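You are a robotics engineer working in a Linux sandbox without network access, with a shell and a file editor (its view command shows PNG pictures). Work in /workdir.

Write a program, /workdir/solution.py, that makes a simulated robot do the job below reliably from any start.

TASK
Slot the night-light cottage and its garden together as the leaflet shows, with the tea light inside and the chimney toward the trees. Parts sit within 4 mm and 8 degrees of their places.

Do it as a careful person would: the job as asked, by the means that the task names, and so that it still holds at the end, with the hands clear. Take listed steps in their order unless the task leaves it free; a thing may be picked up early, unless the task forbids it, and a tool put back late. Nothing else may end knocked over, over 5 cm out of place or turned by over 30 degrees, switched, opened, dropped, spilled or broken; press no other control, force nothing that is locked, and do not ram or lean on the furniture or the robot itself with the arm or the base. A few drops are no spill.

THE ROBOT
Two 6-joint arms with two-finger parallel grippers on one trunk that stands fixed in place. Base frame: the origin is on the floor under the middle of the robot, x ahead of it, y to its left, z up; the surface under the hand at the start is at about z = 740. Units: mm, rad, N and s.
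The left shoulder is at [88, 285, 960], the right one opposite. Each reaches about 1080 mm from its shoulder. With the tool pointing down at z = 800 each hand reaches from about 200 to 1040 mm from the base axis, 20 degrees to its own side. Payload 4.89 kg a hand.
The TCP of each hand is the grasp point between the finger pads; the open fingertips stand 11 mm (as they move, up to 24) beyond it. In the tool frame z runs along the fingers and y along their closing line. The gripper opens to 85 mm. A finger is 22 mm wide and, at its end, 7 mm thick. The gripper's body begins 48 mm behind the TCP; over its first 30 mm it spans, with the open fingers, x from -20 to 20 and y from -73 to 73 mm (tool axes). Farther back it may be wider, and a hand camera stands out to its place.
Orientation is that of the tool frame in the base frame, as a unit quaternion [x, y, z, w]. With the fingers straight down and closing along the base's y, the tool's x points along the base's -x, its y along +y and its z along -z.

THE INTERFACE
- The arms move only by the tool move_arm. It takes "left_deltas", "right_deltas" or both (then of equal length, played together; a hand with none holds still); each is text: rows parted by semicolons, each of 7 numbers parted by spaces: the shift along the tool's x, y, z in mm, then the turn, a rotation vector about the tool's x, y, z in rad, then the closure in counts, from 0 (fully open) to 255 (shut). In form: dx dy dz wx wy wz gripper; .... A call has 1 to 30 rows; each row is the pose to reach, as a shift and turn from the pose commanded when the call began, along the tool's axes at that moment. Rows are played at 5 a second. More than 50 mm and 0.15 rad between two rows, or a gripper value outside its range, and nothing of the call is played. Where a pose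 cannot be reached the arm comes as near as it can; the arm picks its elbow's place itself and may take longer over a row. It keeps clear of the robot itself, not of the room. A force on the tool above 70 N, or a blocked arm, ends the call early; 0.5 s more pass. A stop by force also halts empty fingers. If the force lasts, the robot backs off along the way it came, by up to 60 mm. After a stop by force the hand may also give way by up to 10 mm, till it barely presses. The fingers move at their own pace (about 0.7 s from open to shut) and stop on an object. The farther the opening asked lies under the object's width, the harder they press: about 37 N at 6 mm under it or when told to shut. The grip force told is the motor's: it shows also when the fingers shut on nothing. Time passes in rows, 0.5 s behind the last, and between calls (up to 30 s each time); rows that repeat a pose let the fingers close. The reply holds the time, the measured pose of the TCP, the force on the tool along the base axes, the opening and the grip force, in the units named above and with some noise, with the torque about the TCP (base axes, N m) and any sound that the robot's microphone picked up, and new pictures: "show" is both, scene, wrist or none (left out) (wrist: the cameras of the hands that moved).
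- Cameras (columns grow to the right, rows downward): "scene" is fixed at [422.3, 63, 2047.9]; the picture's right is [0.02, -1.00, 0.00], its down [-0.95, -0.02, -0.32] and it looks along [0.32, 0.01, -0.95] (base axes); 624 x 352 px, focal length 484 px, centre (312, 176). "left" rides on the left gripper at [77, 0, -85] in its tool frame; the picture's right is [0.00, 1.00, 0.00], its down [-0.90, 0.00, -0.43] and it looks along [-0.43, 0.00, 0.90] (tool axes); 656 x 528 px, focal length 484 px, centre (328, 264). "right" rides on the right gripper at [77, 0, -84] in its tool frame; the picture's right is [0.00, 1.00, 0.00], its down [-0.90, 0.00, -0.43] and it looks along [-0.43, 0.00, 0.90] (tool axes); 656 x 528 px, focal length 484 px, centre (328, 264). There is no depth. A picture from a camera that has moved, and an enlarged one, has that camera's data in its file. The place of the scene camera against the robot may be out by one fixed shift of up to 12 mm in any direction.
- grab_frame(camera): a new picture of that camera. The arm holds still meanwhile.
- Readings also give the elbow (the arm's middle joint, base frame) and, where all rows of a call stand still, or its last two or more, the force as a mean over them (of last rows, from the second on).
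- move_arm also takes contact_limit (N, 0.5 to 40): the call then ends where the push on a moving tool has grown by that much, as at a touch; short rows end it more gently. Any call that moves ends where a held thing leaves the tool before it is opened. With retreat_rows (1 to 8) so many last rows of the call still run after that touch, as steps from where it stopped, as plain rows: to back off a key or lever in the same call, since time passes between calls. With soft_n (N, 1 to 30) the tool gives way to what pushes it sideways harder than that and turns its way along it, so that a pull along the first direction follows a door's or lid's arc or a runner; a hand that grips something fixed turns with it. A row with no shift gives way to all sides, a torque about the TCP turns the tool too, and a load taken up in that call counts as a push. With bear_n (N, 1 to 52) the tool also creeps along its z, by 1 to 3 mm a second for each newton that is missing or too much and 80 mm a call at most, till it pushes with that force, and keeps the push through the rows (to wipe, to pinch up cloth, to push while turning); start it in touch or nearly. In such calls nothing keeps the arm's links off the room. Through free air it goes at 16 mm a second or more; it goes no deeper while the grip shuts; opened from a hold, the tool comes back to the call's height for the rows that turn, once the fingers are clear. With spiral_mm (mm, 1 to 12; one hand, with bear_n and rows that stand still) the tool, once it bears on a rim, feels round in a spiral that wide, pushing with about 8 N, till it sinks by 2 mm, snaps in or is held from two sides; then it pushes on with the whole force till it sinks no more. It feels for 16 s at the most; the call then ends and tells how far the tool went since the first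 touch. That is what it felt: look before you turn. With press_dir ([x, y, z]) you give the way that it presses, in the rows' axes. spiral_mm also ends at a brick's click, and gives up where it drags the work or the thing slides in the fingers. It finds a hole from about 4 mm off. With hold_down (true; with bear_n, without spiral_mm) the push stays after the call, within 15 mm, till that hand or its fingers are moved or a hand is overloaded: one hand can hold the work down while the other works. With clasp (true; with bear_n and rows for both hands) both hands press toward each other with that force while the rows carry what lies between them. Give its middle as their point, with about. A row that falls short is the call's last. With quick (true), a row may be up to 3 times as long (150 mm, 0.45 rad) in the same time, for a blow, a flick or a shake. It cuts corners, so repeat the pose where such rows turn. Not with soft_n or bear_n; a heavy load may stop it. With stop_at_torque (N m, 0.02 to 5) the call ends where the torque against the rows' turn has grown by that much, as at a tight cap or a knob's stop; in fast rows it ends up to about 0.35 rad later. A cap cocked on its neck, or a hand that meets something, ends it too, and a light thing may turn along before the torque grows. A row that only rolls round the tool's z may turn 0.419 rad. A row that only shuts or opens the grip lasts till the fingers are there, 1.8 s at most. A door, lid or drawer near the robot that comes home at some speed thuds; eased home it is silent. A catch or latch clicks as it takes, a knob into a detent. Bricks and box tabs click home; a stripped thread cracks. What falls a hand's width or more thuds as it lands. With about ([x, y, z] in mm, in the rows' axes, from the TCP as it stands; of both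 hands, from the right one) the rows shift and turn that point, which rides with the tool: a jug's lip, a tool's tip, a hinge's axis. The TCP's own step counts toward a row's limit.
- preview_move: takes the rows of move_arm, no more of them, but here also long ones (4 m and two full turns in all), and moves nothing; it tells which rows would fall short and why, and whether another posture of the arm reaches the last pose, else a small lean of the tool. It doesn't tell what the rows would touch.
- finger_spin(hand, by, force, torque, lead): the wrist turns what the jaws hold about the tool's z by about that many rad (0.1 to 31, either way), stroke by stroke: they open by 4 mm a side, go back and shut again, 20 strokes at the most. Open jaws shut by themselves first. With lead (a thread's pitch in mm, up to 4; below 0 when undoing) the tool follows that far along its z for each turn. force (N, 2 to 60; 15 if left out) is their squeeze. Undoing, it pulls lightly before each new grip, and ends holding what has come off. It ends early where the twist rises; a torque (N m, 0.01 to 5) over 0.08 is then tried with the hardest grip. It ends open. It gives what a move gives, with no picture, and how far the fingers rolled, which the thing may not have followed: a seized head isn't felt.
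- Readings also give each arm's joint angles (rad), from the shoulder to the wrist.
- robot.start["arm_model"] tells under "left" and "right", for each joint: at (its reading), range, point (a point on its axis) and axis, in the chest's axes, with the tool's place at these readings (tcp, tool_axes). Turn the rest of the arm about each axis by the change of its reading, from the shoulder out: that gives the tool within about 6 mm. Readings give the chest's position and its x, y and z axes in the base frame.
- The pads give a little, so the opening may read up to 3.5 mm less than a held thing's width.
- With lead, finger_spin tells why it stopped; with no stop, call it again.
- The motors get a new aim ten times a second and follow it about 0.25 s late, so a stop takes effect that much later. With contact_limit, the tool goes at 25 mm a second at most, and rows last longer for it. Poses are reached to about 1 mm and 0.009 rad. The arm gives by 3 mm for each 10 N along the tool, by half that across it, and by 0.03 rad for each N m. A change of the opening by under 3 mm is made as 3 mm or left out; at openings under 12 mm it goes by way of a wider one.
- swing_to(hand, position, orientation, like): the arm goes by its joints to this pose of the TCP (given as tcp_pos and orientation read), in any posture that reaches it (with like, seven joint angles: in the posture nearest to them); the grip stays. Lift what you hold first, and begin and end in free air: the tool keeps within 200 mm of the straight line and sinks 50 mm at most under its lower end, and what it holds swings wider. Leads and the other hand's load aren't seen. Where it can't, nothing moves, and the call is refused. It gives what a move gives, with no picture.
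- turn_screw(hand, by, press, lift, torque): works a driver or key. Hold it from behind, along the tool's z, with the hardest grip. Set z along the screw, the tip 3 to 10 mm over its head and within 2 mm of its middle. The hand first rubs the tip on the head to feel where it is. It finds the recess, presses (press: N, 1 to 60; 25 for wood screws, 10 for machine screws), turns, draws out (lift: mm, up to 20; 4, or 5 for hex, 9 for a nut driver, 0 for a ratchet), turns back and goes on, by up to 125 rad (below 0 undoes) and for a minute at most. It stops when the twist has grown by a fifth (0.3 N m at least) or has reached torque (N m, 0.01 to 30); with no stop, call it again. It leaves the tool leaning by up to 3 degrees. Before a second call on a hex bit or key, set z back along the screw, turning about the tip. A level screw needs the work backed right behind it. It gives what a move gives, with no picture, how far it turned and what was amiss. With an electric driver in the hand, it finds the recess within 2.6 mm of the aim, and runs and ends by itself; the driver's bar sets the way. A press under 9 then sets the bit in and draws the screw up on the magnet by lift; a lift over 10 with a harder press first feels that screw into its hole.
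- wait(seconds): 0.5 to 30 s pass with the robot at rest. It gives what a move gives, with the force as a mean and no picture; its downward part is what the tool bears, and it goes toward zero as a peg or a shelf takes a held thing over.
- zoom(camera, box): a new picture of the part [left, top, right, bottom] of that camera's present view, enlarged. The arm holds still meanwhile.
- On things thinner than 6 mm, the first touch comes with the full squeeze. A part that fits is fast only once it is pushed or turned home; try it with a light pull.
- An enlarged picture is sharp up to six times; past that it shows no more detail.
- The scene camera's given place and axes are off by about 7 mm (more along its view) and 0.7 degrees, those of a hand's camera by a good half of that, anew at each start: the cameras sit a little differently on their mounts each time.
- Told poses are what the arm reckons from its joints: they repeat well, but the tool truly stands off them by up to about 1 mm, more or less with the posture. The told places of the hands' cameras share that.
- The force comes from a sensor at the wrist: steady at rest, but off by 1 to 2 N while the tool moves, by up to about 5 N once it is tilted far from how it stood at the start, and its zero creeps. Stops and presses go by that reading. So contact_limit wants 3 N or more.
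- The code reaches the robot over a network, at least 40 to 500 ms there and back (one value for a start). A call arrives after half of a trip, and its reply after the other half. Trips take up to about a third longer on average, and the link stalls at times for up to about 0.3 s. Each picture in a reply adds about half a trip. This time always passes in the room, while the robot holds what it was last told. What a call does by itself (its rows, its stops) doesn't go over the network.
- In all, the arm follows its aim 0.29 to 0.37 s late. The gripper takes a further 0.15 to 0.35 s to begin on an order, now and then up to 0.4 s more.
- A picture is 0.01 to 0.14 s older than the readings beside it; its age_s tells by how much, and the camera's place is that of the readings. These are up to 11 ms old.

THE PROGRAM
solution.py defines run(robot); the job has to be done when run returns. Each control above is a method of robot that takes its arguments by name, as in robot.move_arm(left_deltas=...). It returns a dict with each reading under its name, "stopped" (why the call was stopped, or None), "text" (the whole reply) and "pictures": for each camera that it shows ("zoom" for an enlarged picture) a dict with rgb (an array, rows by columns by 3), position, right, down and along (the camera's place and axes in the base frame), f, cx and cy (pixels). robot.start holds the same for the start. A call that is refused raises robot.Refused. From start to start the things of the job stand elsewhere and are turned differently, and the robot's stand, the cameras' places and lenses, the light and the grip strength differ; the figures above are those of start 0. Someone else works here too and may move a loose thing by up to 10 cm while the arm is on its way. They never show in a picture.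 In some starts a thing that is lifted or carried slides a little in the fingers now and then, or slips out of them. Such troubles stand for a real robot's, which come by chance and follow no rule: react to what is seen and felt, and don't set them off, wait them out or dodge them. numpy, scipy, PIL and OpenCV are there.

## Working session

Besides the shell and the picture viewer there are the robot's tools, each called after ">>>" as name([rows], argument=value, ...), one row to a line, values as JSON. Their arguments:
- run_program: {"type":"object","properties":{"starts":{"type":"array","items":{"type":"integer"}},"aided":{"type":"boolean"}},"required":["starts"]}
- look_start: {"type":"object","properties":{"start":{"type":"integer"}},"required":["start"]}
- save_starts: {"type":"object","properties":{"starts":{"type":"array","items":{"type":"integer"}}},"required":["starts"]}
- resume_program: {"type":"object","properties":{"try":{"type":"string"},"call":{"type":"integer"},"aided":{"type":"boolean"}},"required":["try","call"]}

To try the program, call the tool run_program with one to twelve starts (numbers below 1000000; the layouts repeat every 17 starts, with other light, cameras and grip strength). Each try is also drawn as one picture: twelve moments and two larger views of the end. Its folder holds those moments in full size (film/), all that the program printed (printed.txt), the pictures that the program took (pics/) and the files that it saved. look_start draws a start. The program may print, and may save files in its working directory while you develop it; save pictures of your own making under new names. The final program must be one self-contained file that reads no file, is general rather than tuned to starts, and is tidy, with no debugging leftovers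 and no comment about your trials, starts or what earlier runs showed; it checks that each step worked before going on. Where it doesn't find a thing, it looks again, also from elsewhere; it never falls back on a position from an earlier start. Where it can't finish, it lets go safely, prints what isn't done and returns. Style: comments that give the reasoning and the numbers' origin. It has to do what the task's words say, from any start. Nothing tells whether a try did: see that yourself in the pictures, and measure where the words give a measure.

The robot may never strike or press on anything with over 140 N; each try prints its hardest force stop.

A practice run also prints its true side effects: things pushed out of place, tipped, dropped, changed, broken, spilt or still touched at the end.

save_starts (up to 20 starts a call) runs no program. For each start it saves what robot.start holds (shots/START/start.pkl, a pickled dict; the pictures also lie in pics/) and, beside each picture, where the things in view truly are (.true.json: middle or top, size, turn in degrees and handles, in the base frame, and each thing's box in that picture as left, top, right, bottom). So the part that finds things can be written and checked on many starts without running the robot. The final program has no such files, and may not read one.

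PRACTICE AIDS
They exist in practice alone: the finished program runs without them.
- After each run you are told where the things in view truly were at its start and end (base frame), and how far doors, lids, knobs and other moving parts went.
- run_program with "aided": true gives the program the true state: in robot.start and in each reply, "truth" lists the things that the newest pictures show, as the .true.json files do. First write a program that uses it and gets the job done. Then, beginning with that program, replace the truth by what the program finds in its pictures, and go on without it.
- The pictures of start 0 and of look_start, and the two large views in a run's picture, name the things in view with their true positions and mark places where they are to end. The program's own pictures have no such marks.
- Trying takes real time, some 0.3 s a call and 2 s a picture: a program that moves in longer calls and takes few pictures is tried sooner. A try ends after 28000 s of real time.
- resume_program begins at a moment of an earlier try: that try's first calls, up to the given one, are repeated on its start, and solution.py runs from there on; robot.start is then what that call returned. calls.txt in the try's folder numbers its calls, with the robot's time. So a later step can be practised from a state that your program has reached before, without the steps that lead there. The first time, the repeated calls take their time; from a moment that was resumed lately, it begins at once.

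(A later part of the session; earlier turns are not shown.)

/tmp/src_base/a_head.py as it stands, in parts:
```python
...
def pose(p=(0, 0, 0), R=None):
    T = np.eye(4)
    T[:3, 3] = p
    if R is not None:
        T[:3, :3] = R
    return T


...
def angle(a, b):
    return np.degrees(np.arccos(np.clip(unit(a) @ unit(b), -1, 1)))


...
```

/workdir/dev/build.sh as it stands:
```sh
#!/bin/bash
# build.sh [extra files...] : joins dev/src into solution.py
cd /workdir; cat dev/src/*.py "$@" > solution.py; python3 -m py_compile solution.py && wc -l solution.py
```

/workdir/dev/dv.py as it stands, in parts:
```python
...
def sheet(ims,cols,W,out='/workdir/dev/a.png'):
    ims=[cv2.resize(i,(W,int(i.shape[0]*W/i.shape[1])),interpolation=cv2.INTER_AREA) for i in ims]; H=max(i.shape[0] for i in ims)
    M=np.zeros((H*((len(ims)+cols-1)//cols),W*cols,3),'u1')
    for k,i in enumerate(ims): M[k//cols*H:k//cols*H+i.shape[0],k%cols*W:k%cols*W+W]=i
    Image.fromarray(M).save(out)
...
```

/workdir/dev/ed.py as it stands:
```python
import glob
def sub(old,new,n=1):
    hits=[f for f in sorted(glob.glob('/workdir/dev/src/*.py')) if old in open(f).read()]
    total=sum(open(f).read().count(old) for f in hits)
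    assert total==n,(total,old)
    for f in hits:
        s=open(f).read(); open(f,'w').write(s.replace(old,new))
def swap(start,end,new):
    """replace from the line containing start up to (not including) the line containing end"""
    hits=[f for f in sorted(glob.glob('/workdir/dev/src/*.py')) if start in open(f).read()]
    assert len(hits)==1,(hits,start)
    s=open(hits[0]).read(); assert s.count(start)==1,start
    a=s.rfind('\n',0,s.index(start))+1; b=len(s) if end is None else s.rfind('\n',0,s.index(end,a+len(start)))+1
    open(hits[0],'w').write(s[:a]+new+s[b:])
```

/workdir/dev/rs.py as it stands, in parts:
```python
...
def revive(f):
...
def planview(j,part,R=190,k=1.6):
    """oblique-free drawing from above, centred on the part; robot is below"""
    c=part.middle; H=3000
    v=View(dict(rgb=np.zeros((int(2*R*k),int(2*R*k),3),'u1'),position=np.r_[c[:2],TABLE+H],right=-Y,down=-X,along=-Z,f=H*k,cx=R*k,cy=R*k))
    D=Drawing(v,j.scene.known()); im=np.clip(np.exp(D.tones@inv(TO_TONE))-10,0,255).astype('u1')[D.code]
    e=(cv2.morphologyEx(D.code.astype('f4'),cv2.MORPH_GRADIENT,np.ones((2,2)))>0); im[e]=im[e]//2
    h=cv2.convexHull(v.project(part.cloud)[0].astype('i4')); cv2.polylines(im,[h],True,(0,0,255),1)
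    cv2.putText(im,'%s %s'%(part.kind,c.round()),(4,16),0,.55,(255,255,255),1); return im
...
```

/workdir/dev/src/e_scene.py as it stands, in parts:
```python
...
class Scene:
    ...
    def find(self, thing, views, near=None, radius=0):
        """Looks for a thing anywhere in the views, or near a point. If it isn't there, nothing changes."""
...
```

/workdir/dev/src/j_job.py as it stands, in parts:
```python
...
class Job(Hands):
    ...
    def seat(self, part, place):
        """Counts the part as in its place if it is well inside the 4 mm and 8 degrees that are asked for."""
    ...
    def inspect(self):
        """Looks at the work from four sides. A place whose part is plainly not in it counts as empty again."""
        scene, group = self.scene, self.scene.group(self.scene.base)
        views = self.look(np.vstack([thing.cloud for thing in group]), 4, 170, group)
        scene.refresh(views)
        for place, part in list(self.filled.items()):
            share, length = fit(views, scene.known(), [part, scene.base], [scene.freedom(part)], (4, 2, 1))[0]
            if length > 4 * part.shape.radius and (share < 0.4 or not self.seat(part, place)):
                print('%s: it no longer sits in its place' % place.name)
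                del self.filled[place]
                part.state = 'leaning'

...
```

```bash
cd /workdir/dev && python3 - <<'EOF'
from ed import *
sub("""            if length > 4 * part.shape.radius and (share < 0.4 or not self.seat(part, place)):
""","""            # A part that shows little is under the roof, which could not sit right without it.
            if length > 6 * part.shape.radius and (share < 0.4 or not self.seat(part, place)):
""")
EOF
cat > t28.py <<'EOF'
from rs import *
j,vs,t=revive('../runs/017_start81/find_0058.pkl'); mid=t.middle
t.state,t.on='lost',None; t.T=pose(mid+(10,10,150)); print(j.scene.find(t,vs,np.r_[mid[:2],756],70),t.middle-mid,t.state,angle(t.T[:3,2],Z))
EOF
python3 t28.py; diff -r src_022 src | grep -c '^>' ; cd ..; dev/build.sh dev/x_log.py
```

```text
True [0.07 0.01 0.18] leaning 36.32109315652136
26
2354 solution.py
```

>>> run_program(starts=[131,133,134,135,136,137,138,140,141,142,143,148])

```text
start 131: the program ran to its end; ended at 1171 s after 506 calls; force stops 0; side effects: none; picture: runs/024_start131/film.png
truly, at the start (base frame, mm): cottage garden base middle [874.0, 106.0, 748.0], turned -71.0 degrees; battery tea light middle [778.0, 161.0, 773.0], turned 60.0 degrees; cottage door wall middle [857.0, 358.0, 778.0], turned -84.0 degrees; cottage window wall middle [897.0, 362.0, 778.0], turned -84.0 degrees; pink cottage gable middle [937.0, 366.0, 786.0], turned -84.0 degrees; pink cottage gable middle [977.0, 369.0, 786.0], turned -84.0 degrees; red cottage roof middle [718.0, 408.0, 771.0], turned 153.0 degrees; grey chimney middle [670.0, 6.0, 762.0], turned 84.0 degrees; green tree stem middle [981.0, -131.0, 781.0], turned -94.0 degrees; green tree crown middle [976.0, -215.0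, 789.0], turned -94.0 degrees; teal tree stem middle [936.0, -213.0, 772.0], turned -94.0 degrees; teal tree crown middle [941.0, -129.0, 779.0], turned -94.0 degrees; white picket fence middle [861.0, -121.0, 762.0], turned -94.0 degrees; white picket fence middle [856.0, -211.0, 762.0], turned -94.0 degrees; white picket fence middle [898.0, -168.0, 762.0], turned -94.0 degrees; red toadstool middle [837.0, -309.0, 757.0], turned -52.0 degrees
truly, at the end (base frame, mm): cottage garden base middle [755.0, 107.0, 748.0], turned -58.0 degrees; battery tea light middle [754.0, 159.0, 768.0], turned 72.0 degrees; cottage door wall middle [730.0, 143.0, 779.0], turned -58.0 degrees; cottage window wall middle [778.0, 173.0, 779.0], turned -58.0 degrees; pink cottage gable middle [730.0, 195.0, 797.0], turned 32.0 degrees; pink cottage gable middle [777.0, 121.0, 797.0], turned -147.0 degrees; red cottage roof middle [754.0, 158.0, 831.0], turned -57.0 degrees; grey chimney middle [768.0, 137.0, 861.0], turned 122.0 degrees; green tree stem middle [826.0, 64.0, 782.0], turned -58.0 degrees; green tree crown middle [826.0, 64.0, 801.0], turned -147.0 degrees; teal tree stem middle [779.0, 31.0, 773.0], turned -58.0 degrees; teal tree crown middle [779.0, 31.0, 791.0], turned -148.0 degrees; white picket fence middle [699.0, 76.0, 763.0], turned 122.0 degrees; white picket fence middle [656.0, 146.0, 763.0], turned -58.0 degrees; white picket fence middle [741.0, 8.0, 763.0], turned 122.0 degrees; red toadstool middle [741.0, 67.0, 762.0], turned 25.0 degrees
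Done: all parts were seen in their places.

start 133: the program ran to its end; ended at 1185 s after 512 calls; force stops 0; side effects: none; picture: runs/024_start133/film.png
truly, at the start (base frame, mm): cottage garden base middle [842.0, 24.0, 748.0], turned -101.0 degrees; battery tea light middle [888.0, 66.0, 773.0], turned -52.0 degrees; cottage door wall middle [839.0, 251.0, 778.0], turned -87.0 degrees; cottage window wall middle [879.0, 253.0, 778.0], turned -87.0 degrees; pink cottage gable middle [919.0, 255.0, 786.0], turned -87.0 degrees; pink cottage gable middle [959.0, 257.0, 786.0], turned -87.0 degrees; red cottage roof middle [703.0, 335.0, 771.0], turned 57.0 degrees; grey chimney middle [983.0, -89.0, 762.0], turned -5.0 degrees; green tree stem middle [948.0, -209.0, 781.0], turned -76.0 degrees; green tree crown middle [969.0, -291.0, 789.0], turned -76.0 degrees; teal tree stem middle [930.0, -300.0, 772.0], turned -76.0 degrees; teal tree crown middle [909.0, -219.0, 779.0], turned -76.0 degrees; white picket fence middle [831.0, -236.0, 762.0], turned -76.0 degrees; white picket fence middle [853.0, -323.0, 762.0], turned -76.0 degrees; white picket fence middle [881.0, -269.0, 762.0], turned -76.0 degrees; red toadstool middle [706.0, 5.0, 757.0], turned 49.0 degrees
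truly, at the end (base frame, mm): cottage garden base middle [819.0, 6.0, 748.0], turned -102.0 degrees; cottage door wall middle [828.0, 50.0, 779.0], turned -102.0 degrees; cottage window wall middle [882.0, 38.0, 779.0], turned -102.0 degrees; pink cottage gable middle [865.0, 87.0, 797.0], turned -12.0 degrees; pink cottage gable middle [846.0, 1.0, 797.0], turned -13.0 degrees; red cottage roof middle [855.0, 44.0, 831.0], turned -102.0 degrees; grey chimney middle [850.0, 18.0, 861.0], turned 77.0 degrees; green tree stem middle [840.0, -75.0, 782.0], turned 78.0 degrees; green tree crown middle [840.0, -75.0, 801.0], turned -12.0 degrees; teal tree stem middle [784.0, -64.0, 773.0], turned 77.0 degrees; teal tree crown middle [784.0, -64.0, 791.0], turned -13.0 degrees; white picket fence middle [776.0, 103.0, 763.0], turned 77.0 degrees; white picket fence middle [758.0, 23.0, 763.0], turned 78.0 degrees; white picket fence middle [740.0, -55.0, 763.0], turned 77.0 degrees; red toadstool middle [781.0, -12.0, 762.0], turned 64.0 degrees; red toadstool middle [807.0, 113.0, 762.0], turned 13.0 degrees
Done: all parts were seen in their places.

start 134: the program ran to its end; ended at 1407 s after 511 calls; force stops 0; side effects: none; picture: runs/024_start134/film.png
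truly, at the start (base frame, mm): cottage garden base middle [878.0, 9.0, 748.0], turned 78.0 degrees; battery tea light middle [670.0, -188.0, 763.0], turned 15.0 degrees; cottage door wall middle [825.0, 264.0, 778.0], turned -72.0 degrees; cottage window wall middle [863.0, 276.0, 778.0], turned -72.0 degrees; pink cottage gable middle [901.0, 288.0, 786.0], turned -72.0 degrees; pink cottage gable middle [939.0, 300.0, 786.0], turned -72.0 degrees; red cottage roof middle [691.0, 173.0, 771.0], turned -97.0 degrees; grey chimney middle [663.0, 29.0, 762.0], turned -175.0 degrees; green tree stem middle [954.0, -189.0, 781.0], turned -92.0 degrees; green tree crown middle [951.0, -273.0, 789.0], turned -92.0 degrees; teal tree stem middle [911.0, -271.0, 772.0], turned -92.0 degrees; teal tree crown middle [914.0, -188.0, 779.0], turned -92.0 degrees; white picket fence middle [834.0, -182.0, 762.0], turned -92.0 degrees; white picket fence middle [831.0, -272.0, 762.0], turned -92.0 degrees; white picket fence middle [872.0, -228.0, 762.0], turned -92.0 degrees; red toadstool middle [702.0, 25.0, 757.0], turned 176.0 degrees
truly, at the end (base frame, mm): cottage garden base middle [812.0, 9.0, 748.0], turned 79.0 degrees; cottage door wall middle [806.0, -36.0, 779.0], turned -101.0 degrees; cottage window wall middle [751.0, -25.0, 779.0], turned -101.0 degrees; pink cottage gable middle [787.0, 13.0, 797.0], turned -11.0 degrees; red cottage roof middle [779.0, -30.0, 831.0], turned 79.0 degrees; grey chimney middle [784.0, -4.0, 861.0], turned 79.0 degrees; green tree stem middle [789.0, 89.0, 782.0], turned -101.0 degrees; green tree crown middle [788.0, 89.0, 801.0], turned 168.0 degrees; teal tree stem middle [846.0, 80.0, 773.0], turned -101.0 degrees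; teal tree crown middle [847.0, 80.0, 791.0], turned 169.0 degrees; white picket fence middle [874.0, -7.0, 763.0], turned -101.0 degrees; white picket fence middle [859.0, -87.0, 763.0], turned -101.0 degrees; white picket fence middle [889.0, 72.0, 763.0], turned -101.0 degrees; red toadstool middle [851.0, 28.0, 762.0], turned 47.0 degrees; red toadstool middle [828.0, -98.0, 762.0], turned 118.0 degrees; small parts block middle [707.0, -286.0, 747.0], turned -107.0 degrees
tea light: the tea light slipped out of the fingers
Done: all parts were seen in their places.

start 135: the program ran to its end; ended at 1468 s after 559 calls; force stops 0; side effects: none; picture: runs/024_start135/film.png
truly, at the start (base frame, mm): cottage garden base middle [821.0, -13.0, 748.0], turned 19.0 degrees; battery tea light middle [921.0, 56.0, 773.0], turned 41.0 degrees; cottage door wall middle [829.0, 227.0, 778.0], turned -82.0 degrees; cottage window wall middle [869.0, 232.0, 778.0], turned -82.0 degrees; pink cottage gable middle [909.0, 237.0, 786.0], turned -82.0 degrees; pink cottage gable middle [948.0, 243.0, 786.0], turned -82.0 degrees; red cottage roof middle [702.0, 243.0, 771.0], turned 67.0 degrees; grey chimney middle [983.0, -403.0, 762.0], turned 23.0 degrees; green tree stem middle [972.0, -247.0, 781.0], turned -90.0 degrees; green tree crown middle [972.0, -331.0, 789.0], turned -90.0 degrees; teal tree stem middle [932.0, -331.0, 772.0], turned -90.0 degrees; teal tree crown middle [932.0, -247.0, 779.0], turned -90.0 degrees; white picket fence middle [852.0, -244.0, 762.0], turned -90.0 degrees; white picket fence middle [852.0, -334.0, 762.0], turned -90.0 degrees; white picket fence middle [892.0, -289.0, 762.0], turned -90.0 degrees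; red toadstool middle [648.0, -103.0, 757.0], turned -85.0 degrees
truly, at the end (base frame, mm): cottage garden base middle [795.0, -34.0, 748.0], turned 19.0 degrees; cottage door wall middle [754.0, -50.0, 779.0], turned 19.0 degrees; cottage window wall middle [736.0, 3.0, 779.0], turned 19.0 degrees; pink cottage gable middle [703.0, -38.0, 797.0], turned -71.0 degrees; pink cottage gable middle [787.0, -9.0, 797.0], turned -71.0 degrees; red cottage roof middle [745.0, -24.0, 831.0], turned 19.0 degrees; grey chimney middle [770.0, -15.0, 861.0], turned 19.0 degrees; green tree stem middle [853.0, 27.0, 782.0], turned -161.0 degrees; green tree crown middle [853.0, 26.0, 801.0], turned -71.0 degrees; teal tree stem middle [874.0, -28.0, 773.0], turned -161.0 degrees; teal tree crown middle [874.0, -28.0, 791.0], turned 109.0 degrees; white picket fence middle [813.0, -95.0, 763.0], turned -160.0 degrees; white picket fence middle [735.0, -122.0, 763.0], turned 19.0 degrees; white picket fence middle [888.0, -69.0, 763.0], turned 19.0 degrees; red toadstool middle [831.0, -57.0, 762.0], turned 44.0 degrees; red toadstool middle [711.0, -101.0, 762.0], turned 45.0 degrees
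fence 2: the fence slipped out of the fingers
Done: all parts were seen in their places.

start 136: the program ran to its end; ended at 1455 s after 542 calls; force stops 0; side effects: none; picture: runs/024_start136/film.png
truly, at the start (base frame, mm): cottage garden base middle [836.0, 76.0, 748.0], turned -83.0 degrees; battery tea light middle [821.0, 83.0, 773.0], turned 87.0 degrees; cottage door wall middle [832.0, 329.0, 778.0], turned -103.0 degrees; cottage window wall middle [872.0, 320.0, 778.0], turned -103.0 degrees; pink cottage gable middle [911.0, 311.0, 786.0], turned -103.0 degrees; pink cottage gable middle [950.0, 303.0, 786.0], turned -103.0 degrees; red cottage roof middle [716.0, 389.0, 771.0], turned 94.0 degrees; grey chimney middle [989.0, -160.0, 762.0], turned 20.0 degrees; green tree stem middle [935.0, -153.0, 781.0], turned -89.0 degrees; green tree crown middle [937.0, -237.0, 789.0], turned -89.0 degrees; teal tree stem middle [897.0, -238.0, 772.0], turned -89.0 degrees; teal tree crown middle [895.0, -154.0, 779.0], turned -89.0 degrees; white picket fence middle [815.0, -153.0, 762.0], turned -89.0 degrees; white picket fence middle [817.0, -243.0, 762.0], turned -89.0 degrees; white picket fence middle [856.0, -197.0, 762.0], turned -89.0 degrees; red toadstool middle [745.0, -86.0, 757.0], turned -124.0 degrees
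truly, at the end (base frame, mm): cottage garden base middle [759.0, 68.0, 748.0], turned -83.0 degrees; battery tea light middle [779.0, 116.0, 768.0], turned 90.0 degrees; cottage door wall middle [752.0, 112.0, 779.0], turned 97.0 degrees; cottage window wall middle [807.0, 119.0, 779.0], turned 97.0 degrees; pink cottage gable middle [774.0, 159.0, 797.0], turned -173.0 degrees; pink cottage gable middle [785.0, 72.0, 797.0], turned -173.0 degrees; red cottage roof middle [780.0, 116.0, 831.0], turned -83.0 degrees; grey chimney middle [783.0, 90.0, 861.0], turned 97.0 degrees; green tree stem middle [806.0, 0.0, 782.0], turned -83.0 degrees; green tree crown middle [806.0, -1.0, 801.0], turned -173.0 degrees; teal tree stem middle [748.0, -10.0, 773.0], turned -83.0 degrees; teal tree crown middle [748.0, -10.0, 791.0], turned -172.0 degrees; white picket fence middle [685.0, 145.0, 763.0], turned -83.0 degrees; white picket fence middle [695.0, 64.0, 763.0], turned -83.0 degrees; white picket fence middle [705.0, -15.0, 763.0], turned -82.0 degrees; red toadstool middle [729.0, 38.0, 762.0], turned -137.0 degrees
tea light: the tea light slipped out of the fingers
Done: all parts were seen in their places.

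start 137: the program ran to its end; ended at 1325 s after 541 calls; force stops 0; side effects: none; picture: runs/024_start137/film.png
truly, at the start (base frame, mm): cottage garden base middle [820.0, 68.0, 748.0], turned 141.0 degrees; battery tea light middle [817.0, -313.0, 757.0], turned 160.0 degrees; cottage door wall middle [865.0, 318.0, 778.0], turned -97.0 degrees; cottage window wall middle [904.0, 314.0, 778.0], turned -97.0 degrees; pink cottage gable middle [944.0, 309.0, 786.0], turned -97.0 degrees; pink cottage gable middle [984.0, 304.0, 786.0], turned -97.0 degrees; red cottage roof middle [713.0, 334.0, 771.0], turned -128.0 degrees; grey chimney middle [625.0, 28.0, 762.0], turned -130.0 degrees; green tree stem middle [971.0, -129.0, 781.0], turned -90.0 degrees; green tree crown middle [971.0, -213.0, 789.0], turned -90.0 degrees; teal tree stem middle [931.0, -213.0, 772.0], turned -90.0 degrees; teal tree crown middle [931.0, -129.0, 779.0], turned -90.0 degrees; white picket fence middle [851.0, -126.0, 762.0], turned -90.0 degrees; white picket fence middle [851.0, -216.0, 762.0], turned -90.0 degrees; white picket fence middle [891.0, -171.0, 762.0], turned -90.0 degrees; red toadstool middle [761.0, -330.0, 757.0], turned 84.0 degrees
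truly, at the end (base frame, mm): cottage garden base middle [761.0, 66.0, 748.0], turned 137.0 degrees; cottage door wall middle [795.0, 37.0, 779.0], turned 138.0 degrees; cottage window wall middle [758.0, -4.0, 779.0], turned 138.0 degrees; pink cottage gable middle [809.0, -13.0, 797.0], turned -132.0 degrees; pink cottage gable middle [744.0, 46.0, 797.0], turned -132.0 degrees; red cottage roof middle [777.0, 16.0, 831.0], turned 138.0 degrees; grey chimney middle [759.0, 34.0, 861.0], turned 138.0 degrees; green tree stem middle [681.0, 88.0, 782.0], turned 137.0 degrees; green tree crown middle [682.0, 88.0, 801.0], turned -134.0 degrees; teal tree stem middle [719.0, 133.0, 773.0], turned 137.0 degrees; teal tree crown middle [719.0, 133.0, 791.0], turned -132.0 degrees; white picket fence middle [868.0, 55.0, 763.0], turned -43.0 degrees; white picket fence middle [807.0, 111.0, 763.0], turned 137.0 degrees; white picket fence middle [749.0, 164.0, 763.0], turned 138.0 degrees; red toadstool middle [765.0, 108.0, 762.0], turned -1.0 degrees; red toadstool middle [860.0, 23.0, 762.0], turned 167.0 degrees
Done: all parts were seen in their places.

start 138: the program ran to its end; ended at 1439 s after 515 calls; force stops 0; side effects: none; picture: runs/024_start138/film.png
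truly, at the start (base frame, mm): cottage garden base middle [845.0, 10.0, 748.0], turned -90.0 degrees; battery tea light middle [889.0, -81.0, 773.0], turned 142.0 degrees; cottage door wall middle [844.0, 250.0, 778.0], turned -90.0 degrees; cottage window wall middle [884.0, 250.0, 778.0], turned -90.0 degrees; pink cottage gable middle [924.0, 249.0, 786.0], turned -90.0 degrees; pink cottage gable middle [964.0, 249.0, 786.0], turned -90.0 degrees; red cottage roof middle [709.0, 224.0, 771.0], turned -70.0 degrees; grey chimney middle [967.0, -106.0, 762.0], turned -155.0 degrees; green tree stem middle [978.0, -251.0, 781.0], turned -103.0 degrees; green tree crown middle [959.0, -332.0, 789.0], turned -103.0 degrees; teal tree stem middle [920.0, -323.0, 772.0], turned -103.0 degrees; teal tree crown middle [939.0, -242.0, 779.0], turned -103.0 degrees; white picket fence middle [862.0, -220.0, 762.0], turned -103.0 degrees; white picket fence middle [842.0, -308.0, 762.0], turned -103.0 degrees; white picket fence middle [891.0, -273.0, 762.0], turned -103.0 degrees; red toadstool middle [717.0, -3.0, 757.0], turned -29.0 degrees
truly, at the end (base frame, mm): cottage garden base middle [827.0, 11.0, 748.0], turned -88.0 degrees; cottage door wall middle [824.0, 56.0, 779.0], turned -88.0 degrees; cottage window wall middle [880.0, 58.0, 779.0], turned -88.0 degrees; pink cottage gable middle [851.0, 101.0, 797.0], turned 2.0 degrees; pink cottage gable middle [853.0, 13.0, 797.0], turned 2.0 degrees; red cottage roof middle [852.0, 57.0, 831.0], turned -88.0 degrees; grey chimney middle [853.0, 31.0, 861.0], turned -89.0 degrees; green tree stem middle [868.0, -61.0, 782.0], turned -88.0 degrees; green tree crown middle [868.0, -61.0, 801.0], turned -178.0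 degrees; teal tree stem middle [811.0, -66.0, 773.0], turned -88.0 degrees; teal tree crown middle [811.0, -66.0, 791.0], turned -180.0 degrees; white picket fence middle [764.0, 13.0, 763.0], turned -88.0 degrees; white picket fence middle [760.0, 95.0, 763.0], turned -88.0 degrees; white picket fence middle [766.0, -67.0, 763.0], turned -88.0 degrees; red toadstool middle [795.0, -16.0, 762.0], turned 1.0 degrees; red toadstool middle [788.0, 112.0, 762.0], turned 142.0 degrees
toadstool 1: the toadstool is no longer where it was
Done: all parts were seen in their places.

start 140: the program ran to its end; ended at 1231 s after 507 calls; force stops 0; side effects: none; picture: runs/024_start140/film.png
truly, at the start (base frame, mm): cottage garden base middle [806.0, 32.0, 748.0], turned -166.0 degrees; battery tea light middle [775.0, 88.0, 773.0], turned -155.0 degrees; cottage door wall middle [853.0, 276.0, 778.0], turned -84.0 degrees; cottage window wall middle [892.0, 281.0, 778.0], turned -84.0 degrees; pink cottage gable middle [932.0, 285.0, 786.0], turned -84.0 degrees; pink cottage gable middle [972.0, 289.0, 786.0], turned -84.0 degrees; red cottage roof middle [725.0, 280.0, 771.0], turned -13.0 degrees; grey chimney middle [803.0, -270.0, 762.0], turned -122.0 degrees; green tree stem middle [984.0, -181.0, 781.0], turned -89.0 degrees; green tree crown middle [985.0, -265.0, 789.0], turned -89.0 degrees; teal tree stem middle [945.0, -266.0, 772.0], turned -89.0 degrees; teal tree crown middle [944.0, -182.0, 779.0], turned -89.0 degrees; white picket fence middle [864.0, -180.0, 762.0], turned -89.0 degrees; white picket fence middle [865.0, -270.0, 762.0], turned -89.0 degrees; white picket fence middle [904.0, -224.0, 762.0], turned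 -89.0 degrees; red toadstool middle [729.0, -355.0, 757.0], turned 100.0 degrees
truly, at the end (base frame, mm): cottage garden base middle [797.0, 40.0, 748.0], turned -166.0 degrees; battery tea light middle [847.0, 25.0, 768.0], turned -164.0 degrees; cottage door wall middle [840.0, 53.0, 779.0], turned 14.0 degrees; cottage window wall middle [854.0, -1.0, 779.0], turned 14.0 degrees; pink cottage gable middle [890.0, 37.0, 797.0], turned -76.0 degrees; pink cottage gable middle [804.0, 16.0, 797.0], turned -76.0 degrees; red cottage roof middle [848.0, 27.0, 831.0], turned -166.0 degrees; grey chimney middle [822.0, 21.0, 861.0], turned -166.0 degrees; green tree stem middle [735.0, -14.0, 782.0], turned -166.0 degrees; green tree crown middle [735.0, -14.0, 801.0], turned -76.0 degrees; teal tree stem middle [719.0, 41.0, 773.0], turned -166.0 degrees; teal tree crown middle [719.0, 42.0, 791.0], turned -76.0 degrees; white picket fence middle [786.0, 104.0, 763.0], turned -166.0 degrees; white picket fence middle [865.0, 123.0, 763.0], turned -166.0 degrees; white picket fence middle [708.0, 84.0, 763.0], turned -166.0 degrees; red toadstool middle [764.0, 67.0, 762.0], turned 69.0 degrees
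Done: all parts were seen in their places.

start 141: the program ran to its end; ended at 1174 s after 498 calls; force stops 0; side effects: none; picture: runs/024_start141/film.png
truly, at the start (base frame, mm): cottage garden base middle [730.0, -45.0, 748.0], turned -92.0 degrees; battery tea light middle [946.0, 1.0, 757.0], turned 115.0 degrees; cottage door wall middle [823.0, 217.0, 778.0], turned -98.0 degrees; cottage window wall middle [862.0, 212.0, 778.0], turned -98.0 degrees; pink cottage gable middle [902.0, 206.0, 786.0], turned -98.0 degrees; pink cottage gable middle [942.0, 201.0, 786.0], turned -98.0 degrees; red cottage roof middle [700.0, 155.0, 771.0], turned -9.0 degrees; grey chimney middle [944.0, -51.0, 762.0], turned -150.0 degrees; green tree stem middle [938.0, -270.0, 781.0], turned -91.0 degrees; green tree crown middle [936.0, -354.0, 789.0], turned -91.0 degrees; teal tree stem middle [896.0, -354.0, 772.0], turned -91.0 degrees; teal tree crown middle [898.0, -270.0, 779.0], turned -91.0 degrees; white picket fence middle [818.0, -265.0, 762.0], turned -91.0 degrees; white picket fence middle [816.0, -355.0, 762.0], turned -91.0 degrees; white picket fence middle [857.0, -311.0, 762.0], turned -91.0 degrees; red toadstool middle [885.0, -23.0, 757.0], turned -136.0 degrees
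truly, at the end (base frame, mm): cottage garden base middle [730.0, -45.0, 748.0], turned -92.0 degrees; cottage door wall middle [730.0, 0.0, 779.0], turned 88.0 degrees; cottage window wall middle [786.0, -2.0, 779.0], turned 88.0 degrees; pink cottage gable middle [760.0, 43.0, 797.0], turned 178.0 degrees; pink cottage gable middle [757.0, -44.0, 797.0], turned 178.0 degrees; red cottage roof middle [758.0, -1.0, 831.0], turned -92.0 degrees; grey chimney middle [758.0, -26.0, 861.0], turned -92.0 degrees; green tree stem middle [765.0, -120.0, 782.0], turned -92.0 degrees; green tree crown middle [765.0, -120.0, 801.0], turned -1.0 degrees; teal tree stem middle [707.0, -120.0, 773.0], turned -92.0 degrees; teal tree crown middle [707.0, -120.0, 791.0], turned 178.0 degrees; white picket fence middle [666.0, -38.0, 763.0], turned -92.0 degrees; white picket fence middle [670.0, 43.0, 763.0], turned 88.0 degrees; white picket fence middle [663.0, -118.0, 763.0], turned 88.0 degrees; red toadstool middle [698.0, 58.0, 762.0], turned -101.0 degrees; red toadstool middle [695.0, -70.0, 762.0], turned 73.0 degrees
roof: the roof is no longer where it was
Done: all parts were seen in their places.

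start 142: the program ran to its end; ended at 5246 s after 2104 calls; force stops 0; side effects: cottage chimney on the floor; picture: runs/024_start142/film.png
truly, at the start (base frame, mm): cottage garden base middle [870.0, 7.0, 748.0], turned -81.0 degrees; battery tea light middle [903.0, -38.0, 773.0], turned -172.0 degrees; cottage door wall middle [857.0, 247.0, 778.0], turned -83.0 degrees; cottage window wall middle [897.0, 252.0, 778.0], turned -83.0 degrees; pink cottage gable middle [937.0, 256.0, 786.0], turned -83.0 degrees; pink cottage gable middle [976.0, 261.0, 786.0], turned -83.0 degrees; red cottage roof middle [705.0, 295.0, 771.0], turned 31.0 degrees; grey chimney middle [696.0, -384.0, 750.0], turned -12.0 degrees; green tree stem middle [978.0, -240.0, 781.0], turned -102.0 degrees; green tree crown middle [961.0, -322.0, 789.0], turned -102.0 degrees; teal tree stem middle [921.0, -314.0, 772.0], turned -102.0 degrees; teal tree crown middle [938.0, -232.0, 779.0], turned -102.0 degrees; white picket fence middle [861.0, -212.0, 762.0], turned -102.0 degrees; white picket fence middle [842.0, -301.0, 762.0], turned -102.0 degrees; white picket fence middle [891.0, -265.0, 762.0], turned -102.0 degrees; red toadstool middle [739.0, 157.0, 757.0], turned -106.0 degrees
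truly, at the end (base frame, mm): cottage garden base middle [812.0, -23.0, 748.0], turned -81.0 degrees; cottage door wall middle [803.0, 22.0, 779.0], turned -81.0 degrees; cottage window wall middle [859.0, 30.0, 779.0], turned -81.0 degrees; pink cottage gable middle [824.0, 70.0, 797.0], turned -171.0 degrees; pink cottage gable middle [838.0, -17.0, 797.0], turned 9.0 degrees; red cottage roof middle [831.0, 25.0, 831.0], turned -81.0 degrees; grey chimney middle [606.0, 360.0, 9.0], turned 71.0 degrees; green tree stem middle [862.0, -90.0, 782.0], turned -81.0 degrees; green tree crown middle [862.0, -90.0, 801.0], turned -171.0 degrees; teal tree stem middle [804.0, -102.0, 773.0], turned -81.0 degrees; teal tree crown middle [804.0, -102.0, 791.0], turned -171.0 degrees; white picket fence middle [749.0, -29.0, 763.0], turned -81.0 degrees; white picket fence middle [736.0, 51.0, 763.0], turned -80.0 degrees; white picket fence middle [761.0, -108.0, 763.0], turned -81.0 degrees; red toadstool middle [783.0, -54.0, 762.0], turned -47.0 degrees; red toadstool middle [761.0, 72.0, 762.0], turned 102.0 degrees
outer gable: the gable slipped out of the fingers
chimney: the chimney slipped out of the fingers
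chimney: the chimney was not found
chimney: the chimney was not found
chimney: the chimney was not found
chimney: the chimney was not found
chimney: the chimney was not found
chimney: the chimney was not found
chimney: the chimney was not found
chimney: the chimney was not found
chimney: the chimney was not found
chimney: the chimney was not found
chimney: the chimney was not found
chimney: the chimney was not found
chimney: the chimney was not found
chimney: the chimney was not found
chimney: the chimney was not found
chimney: the chimney was not found
chimney: the chimney was not found
chimney: the chimney was not found
chimney: the chimney was not found
chimney: the chimney was not found
chimney: the chimney was not found
chimney: the chimney was not found
chimney: the chimney was not found
chimney: the chimney was not found
chimney: the chimney was not found
chimney: the chimney was not found
chimney: the chimney was not found
chimney: the chimney was not found
chimney: the chimney was not found
chimney: the chimney was not found
chimney: the chimney was not found
chimney: the chimney was not found
chimney: the chimney was not found
chimney: the chimney was not found
chimney: the chimney was not found
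Not done: chimney

start 143: the program ran to its end; ended at 1302 s after 522 calls; force stops 0; side effects: none; picture: runs/024_start143/film.png
truly, at the start (base frame, mm): cottage garden base middle [914.0, -12.0, 748.0], turned -88.0 degrees; battery tea light middle [850.0, 127.0, 757.0], turned -146.0 degrees; cottage door wall middle [829.0, 269.0, 778.0], turned -93.0 degrees; cottage window wall middle [869.0, 267.0, 778.0], turned -93.0 degrees; pink cottage gable middle [909.0, 265.0, 786.0], turned -93.0 degrees; pink cottage gable middle [949.0, 263.0, 786.0], turned -93.0 degrees; red cottage roof middle [703.0, 273.0, 771.0], turned -118.0 degrees; grey chimney middle [635.0, -71.0, 762.0], turned 49.0 degrees; green tree stem middle [945.0, -243.0, 781.0], turned -94.0 degrees; green tree crown middle [939.0, -327.0, 789.0], turned -94.0 degrees; teal tree stem middle [899.0, -324.0, 772.0], turned -94.0 degrees; teal tree crown middle [905.0, -240.0, 779.0], turned -94.0 degrees; white picket fence middle [826.0, -231.0, 762.0], turned -94.0 degrees; white picket fence middle [819.0, -321.0, 762.0], turned -94.0 degrees; white picket fence middle [862.0, -279.0, 762.0], turned -94.0 degrees; red toadstool middle [673.0, 58.0, 757.0], turned -9.0 degrees
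truly, at the end (base frame, mm): cottage garden base middle [803.0, -5.0, 748.0], turned -78.0 degrees; cottage door wall middle [792.0, 39.0, 779.0], turned 102.0 degrees; cottage window wall middle [846.0, 51.0, 779.0], turned 102.0 degrees; pink cottage gable middle [810.0, 88.0, 797.0], turned -168.0 degrees; pink cottage gable middle [828.0, 2.0, 797.0], turned -168.0 degrees; red cottage roof middle [819.0, 45.0, 831.0], turned -78.0 degrees; grey chimney middle [825.0, 19.0, 861.0], turned 102.0 degrees; green tree stem middle [856.0, -70.0, 782.0], turned -77.0 degrees; green tree crown middle [856.0, -70.0, 801.0], turned -167.0 degrees; teal tree stem middle [800.0, -83.0, 773.0], turned 103.0 degrees; teal tree crown middle [800.0, -83.0, 791.0], turned -167.0 degrees; white picket fence middle [740.0, -14.0, 763.0], turned -78.0 degrees; white picket fence middle [722.0, 66.0, 763.0], turned -78.0 degrees; white picket fence middle [756.0, -93.0, 763.0], turned -78.0 degrees; red toadstool middle [776.0, -37.0, 762.0], turned 27.0 degrees; red toadstool middle [747.0, 87.0, 762.0], turned 71.0 degrees
Done: all parts were seen in their places.

start 148: the program ran to its end; ended at 1343 s after 517 calls; force stops 0; side effects: none; picture: runs/024_start148/film.png
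truly, at the start (base frame, mm): cottage garden base middle [874.0, 106.0, 748.0], turned -71.0 degrees; battery tea light middle [778.0, 161.0, 773.0], turned 60.0 degrees; cottage door wall middle [857.0, 358.0, 778.0], turned -84.0 degrees; cottage window wall middle [897.0, 362.0, 778.0], turned -84.0 degrees; pink cottage gable middle [937.0, 366.0, 786.0], turned -84.0 degrees; pink cottage gable middle [977.0, 369.0, 786.0], turned -84.0 degrees; red cottage roof middle [718.0, 408.0, 771.0], turned 153.0 degrees; grey chimney middle [670.0, 6.0, 762.0], turned 84.0 degrees; green tree stem middle [981.0, -131.0, 781.0], turned -94.0 degrees; green tree crown middle [976.0, -215.0, 789.0], turned -94.0 degrees; teal tree stem middle [936.0, -213.0, 772.0], turned -94.0 degrees; teal tree crown middle [941.0, -129.0, 779.0], turned -94.0 degrees; white picket fence middle [861.0, -121.0, 762.0], turned -94.0 degrees; white picket fence middle [856.0, -211.0, 762.0], turned -94.0 degrees; white picket fence middle [898.0, -168.0, 762.0], turned -94.0 degrees; red toadstool middle [837.0, -309.0, 757.0], turned -52.0 degrees
truly, at the end (base frame, mm): cottage garden base middle [754.0, 106.0, 748.0], turned -61.0 degrees; battery tea light middle [755.0, 158.0, 768.0], turned 64.0 degrees; cottage door wall middle [730.0, 144.0, 779.0], turned -61.0 degrees; cottage window wall middle [779.0, 172.0, 779.0], turned -61.0 degrees; pink cottage gable middle [733.0, 196.0, 797.0], turned 29.0 degrees; pink cottage gable middle [776.0, 119.0, 797.0], turned -151.0 degrees; red cottage roof middle [754.0, 158.0, 831.0], turned -61.0 degrees; grey chimney middle [767.0, 135.0, 861.0], turned 119.0 degrees; green tree stem middle [824.0, 61.0, 782.0], turned -60.0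 degrees; green tree crown middle [824.0, 60.0, 801.0], turned -150.0 degrees; teal tree stem middle [774.0, 30.0, 773.0], turned -60.0 degrees; teal tree crown middle [774.0, 30.0, 791.0], turned -150.0 degrees; white picket fence middle [697.0, 78.0, 763.0], turned 120.0 degrees; white picket fence middle [657.0, 150.0, 763.0], turned -61.0 degrees; white picket fence middle [736.0, 8.0, 763.0], turned 120.0 degrees; red toadstool middle [738.0, 67.0, 762.0], turned 25.0 degrees
Done: all parts were seen in their places.
```

```bash
cd /workdir && grep -n "" runs/024_start142/log.txt | sed -n '/===== chimney/,$p' | head -24 | cut -c1-220; grep -c "" runs/024_start142/calls.txt; sed -n '/def travel/,/def park/p' dev/src/h_mover.py | head -90
```

```text
68: 690 #285 ===== chimney
69: 706 #290  moved chimney [ 1.2 -0.   3.3 -0.  -0.5  0. ]
70: 706 #290 take chimney resting [ 696.5 -384.7  750. ] tilt 89 right cost 72 tool tilt 29 w 18
71: 730 #297  closed 18.1 off [1.  0.5 0.5] [-1.4, 0.4, 1.7]
72: 732 #298 SET_DOWN right
73: 738 #299 TROUBLE in play the chimney slipped out of the fingers 0.95/170 | stopped in row 19 (right hand): the held thing left the tool; the commanded pose is now the measured one [15.9, 10.0]
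74: 738 #299 HUNT chimney
75: 758 #306  find chimney False lost [0. 0. 0.] tilt 43
76: 758 #306  find chimney False lost [0. 0. 0.] tilt 43
77: 801 #325  find chimney False lost [0. 0. 0.] tilt 43
78: 843 #343  find chimney False lost [0. 0. 0.] tilt 43
79: 843 #343 TROUBLE in hunt the chimney was not found 0.17/746 | None [85.3, 85.3]
80: 843 #343 HUNT chimney
81: 868 #350  find chimney False lost [0. 0. 0.] tilt 43
82: 868 #350  find chimney False lost [0. 0. 0.] tilt 43
83: 909 #368  find chimney False lost [0. 0. 0.] tilt 43
84: 951 #386  find chimney False lost [0. 0. 0.] tilt 43
85: 951 #386 TROUBLE in hunt the chimney was not found 0.16/723 | None [85.3, 85.3]
86: 951 #386 HUNT chimney
87: 977 #393  find chimney False lost [0. 0. 0.] tilt 43
88: 977 #393  find chimney False lost [0. 0. 0.] tilt 43
89:1021 #411  find chimney False lost [0. 0. 0.] tilt 43
90:1063 #429  find chimney False lost [0. 0. 0.] tilt 43
91:1063 #429 TROUBLE in hunt the chimney was not found 0.15/741 | None [85.3, 85.3]
2104
    def travel(self, hand, goal, stay_at=0.0):
        """Takes a hand to a pose, or only to the spot above it at the height 'stay_at' or more."""
        other, options = OTHER[hand], {}
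        if other not in self.loads and self.apart(hand, goal, True) < APART - 10:
            self.park(other)
        legs = self.route(hand, goal, stay_at)
        if legs is None and other not in self.loads and self.park(other):
            legs = self.route(hand, goal, stay_at)
        if legs is None:
            # A way that is too tight by a few mm is taken slowly and by feel.
            legs, options = self.route(hand, goal, stay_at, 4) or self.route(hand, goal, stay_at, 10), {'contact_limit': 8}
        if legs is None:
            raise Trouble('the %s hand has no clear way' % hand)
        legs = legs[:3] if stay_at else legs
        if self.follow(hand, *legs, **options) or gap(self.tool(hand), legs[-1][-1])[0] > 12:
            self.aims[hand] = self.tool(hand)
            raise Trouble('the %s hand was held up on its way' % hand)

    def park(self, hand):
```

```bash
cd /workdir && sed -n '/def route/,/def travel/p;/def follow/,/def steer/p' dev/src/h_mover.py; grep -n "^LIFT\|^HOVER\|^APPROACH" dev/src/*.py | cut -c1-200; cd dev; cat > t29.py <<'EOF'
from rs import *
j,vs,t=revive('../runs/024_start142/trouble_0299.pkl')
c=[t for t in j.scene.things if t.kind=='chimney'][0]; print(c.middle,angle(c.T[:3,2],Z),j.front,j.now['right_tcp_pos'],j.now['stopped'])
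ims=[planview(j,c,330,1.0)]
import os
R='../runs/024_start142'
fs=[f for f in sorted(glob.glob(R+'/pics/*.png'),key=lambda f:int(os.path.basename(f).split('_')[0])) if not os.path.basename(f).startswith('000')]
L=[l.split() for l in open(R+'/calls.txt').read().split('\n') if l]
m=dict(zip([int(l[0]) for l in L if l[3] in('grab_frame','zoom')],fs))
ks=[k for k in m if 286<k<307]; print(ks)
ims+=[np.array(Image.open(m[k]).convert('RGB')) for k in ks[1:6]]
sheet(ims,3,480)
EOF
python3 t29.py
```

```text
    def route(self, hand, goal, lowest=0.0, leeway=0.0):
        """The lowest clear way to the goal that crosses at 'lowest' or above, as legs: out, up, across, down and in; or None."""
        arm, load = self.arms[hand], self.loads.get(hand, ())[:1]
        room = Room(self.scene.clouds(*load) + [self.hand_cloud(OTHER[hand])])
        first, last = self.aims[hand], goal
        if norm((last - first)[:2, 3]) > 30:
            # Crossing 70 mm over the table clears loose things, wherever someone has put them.
            below = max([fingertip(0)] + [first[2, 3] - part.cloud[:, 2].min() for part in load])
            lowest = max(lowest, TABLE + 70 + below)
        if lowest or abs((last - first)[2, 3]) > 30:
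            first, last = self.doorstep(hand, first, room), self.doorstep(hand, last, room)
        ends = [(T, min(self.clearance(hand, T, room) - 1.5, 0.5)) for T in (first, last)]
        apart = min(self.apart(hand, first) - 5, ROOMY) - 2 * leeway
        overhang = max(arm.overhang(first), arm.overhang(last)) + 5

        def clear(T):
            # Straight over either end it is enough not to touch.
            needed = min(least + 0.5 * norm((T - end)[:2, 3]) + max(gap(T, end)[1] - 8, 0) for end, least in ends)
            return (self.clearance(hand, T, room) >= min(needed, ROOMY) - leeway and self.apart(hand, T) >= apart
                    and arm.overhang(T) <= overhang)
        # It crosses as high as the higher end or more; failing that, as when the other arm is overhead, as the lower end.
        low, high = sorted(np.maximum((first[2, 3], last[2, 3]), lowest))
        for level in [*(high + np.arange(0, 250, 20)), low]:
            up, across, down = arm.sweep(first, last, level)
            if all(clear(T) for T in across + up + down):
                return [first], up, across, down, [goal]
        return None

    def travel(self, hand, goal, stay_at=0.0):
dev/src/g_grips.py:104:HOVER = 12.0         # a part waits this far over its first touch while it is measured
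dev/src/g_grips.py:105:APPROACH = 42.0      # the fingers come and go along their own axis over this length
dev/src/g_grips.py:106:LIFT = 16.0          # a part is first lifted this far straight up, clear of a rack's slot
[ 667.85 -122.62  820.63] 43.25619478125663 626.0595457877075 [674.1, -137.9, 838.5] stopped in row 19 (right hand): the held thing left the tool; the commanded pose is now the measured one
[288, 290, 294, 302, 304, 306]
```

View /workdir/dev/a.png

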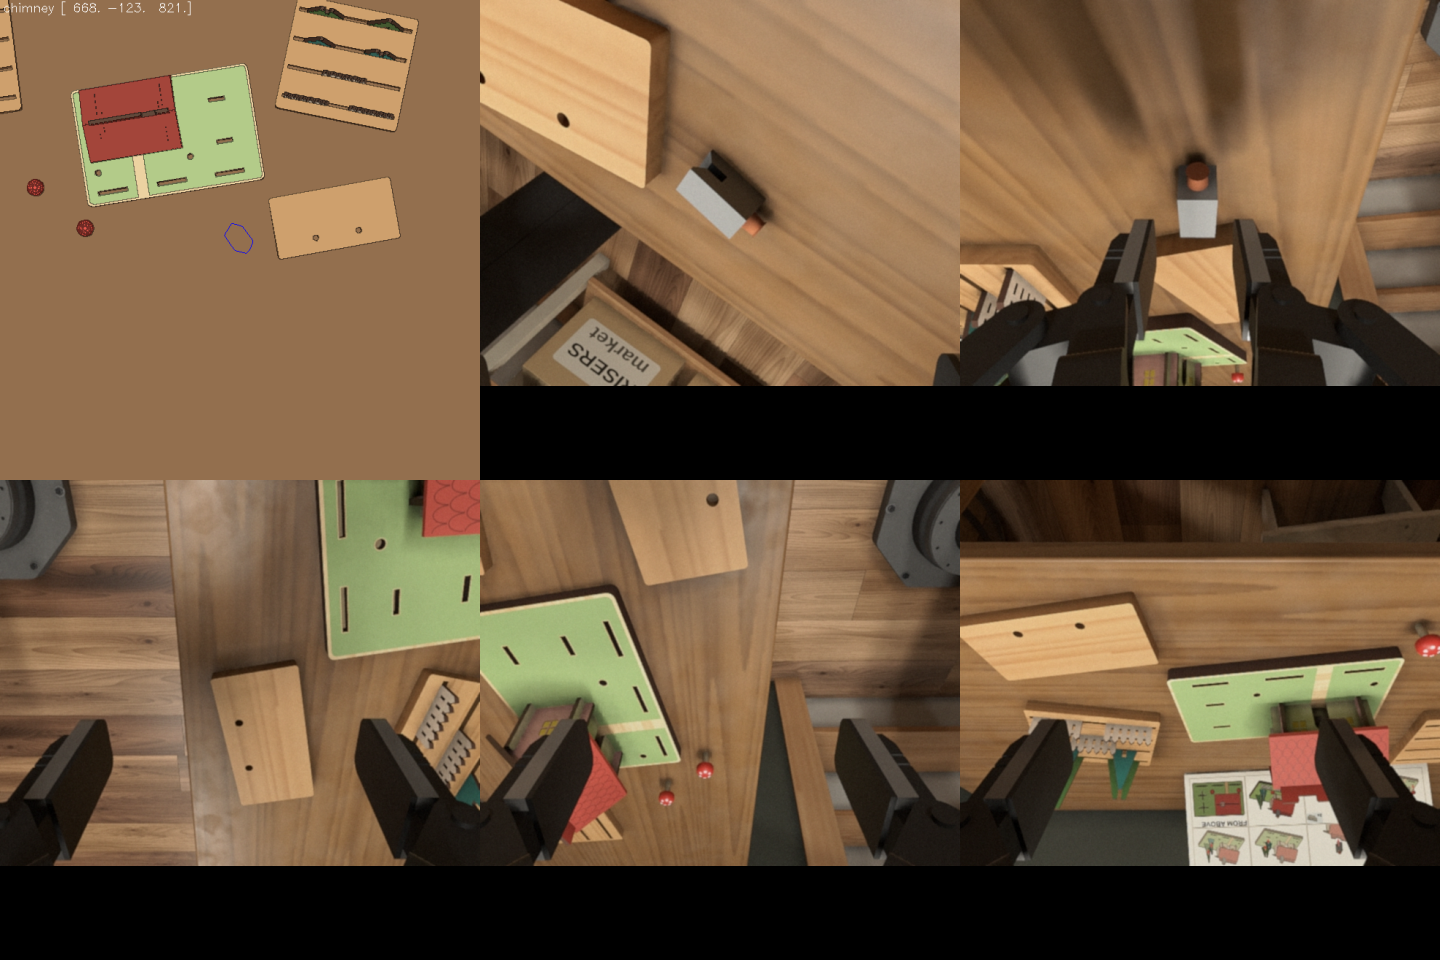

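```bash
cd /workdir && sed -n '/def play/,/def clearance/p' dev/src/h_mover.py | head -95; sed -n '/def sweep/,/^$/p' dev/src/f_arms.py; grep -h "slipped" runs/0{18,19,20,21,22,23,24}_*/log.txt | wc -l; grep -h -A2 "slipped" runs/0{20,21,22,23,24}_*/log.txt | grep " find " | awk '{$1="";$2="";print}' | cut -c1-70 | head -50
```

```text
    def play(self, hand, poses, **options):
        stopped = super().play(hand, poses, **options)
        for holder, (part, grip) in list(self.loads.items()):
            part.T = self.tool(holder) @ inv(grip.G)
            if not self.holds(holder, grip.width):
                del self.loads[holder]
                part.state = 'lost'
                raise Trouble('the %s slipped out of the fingers' % part.kind)
        return stopped

    def hand_cloud(self, hand, T=None):
        return apply(self.tool(hand) if T is None else T, gripper_cloud(round(self.opening(hand))))

    def clearance(self, hand, T, room):
    def sweep(self, A, B, level):
        """The poses on the way from A to B: up to a height, across, and down."""
        a, b, rolls = A[:3, 3], B[:3, 3], (self.roll(A), self.roll(B))

77
  find chimney True resting [ 77.1 -12.9 -30. ] tilt 89
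  find fence False lost [0. 0. 0.] tilt 0
  find teal stem True leaning [ -0.6 -29.7 -171.3] tilt 71
  find fence True leaning [ -0.9 -0.5 -22.5] tilt 0
  find roof True resting [ -2.5 -2.6 -123.6] tilt 0
  find roof True resting [ -0.2 -2.2 -16.3] tilt 0
  find tea light True resting [-14.4 -4.4 -58.5] tilt 90
  find roof True resting [ -26.3 42.9 -128.5] tilt 0
  find fence True leaning [ -0.9 -1.5 -118.7] tilt 0
  find roof True resting [ 0.2 1.3 -122.7] tilt 0
  find fence True leaning [ -0.1 1.5 -15. ] tilt 0
  find fence True leaning [ 0.1 -2.5 -151. ] tilt 0
  find toadstool True resting [ 14.8 41.2 -153.2] tilt 180
  find fence True leaning [ -0.2 12.3 -130. ] tilt 0
  find fence True leaning [ 0. -0.4 -116. ] tilt 0
  find green stem False lost [0. 0. 0.] tilt 0
  find fence False lost [0. 0. 0.] tilt 0
  find fence True leaning [ -0.6 -3.5 -153.2] tilt 0
  find teal crown True leaning [ -13.3 0.8 -137.9] tilt 23
  find tea light True resting [-15.4 -20.5 -59. ] tilt 0
  find fence True leaning [ -29.4 0.6 -159.7] tilt 120
  find tea light True resting [-17.6 7.2 -11.9] tilt 0
  find gable False lost [0. 0. 0.] tilt 0
  find chimney False lost [0. 0. 0.] tilt 43grep: runs/019_*/log.txt: No such file or directory
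grep: runs/020_*/log.txt: No such file or directory
grep: runs/020_*/log.txt: No such file or directory
```

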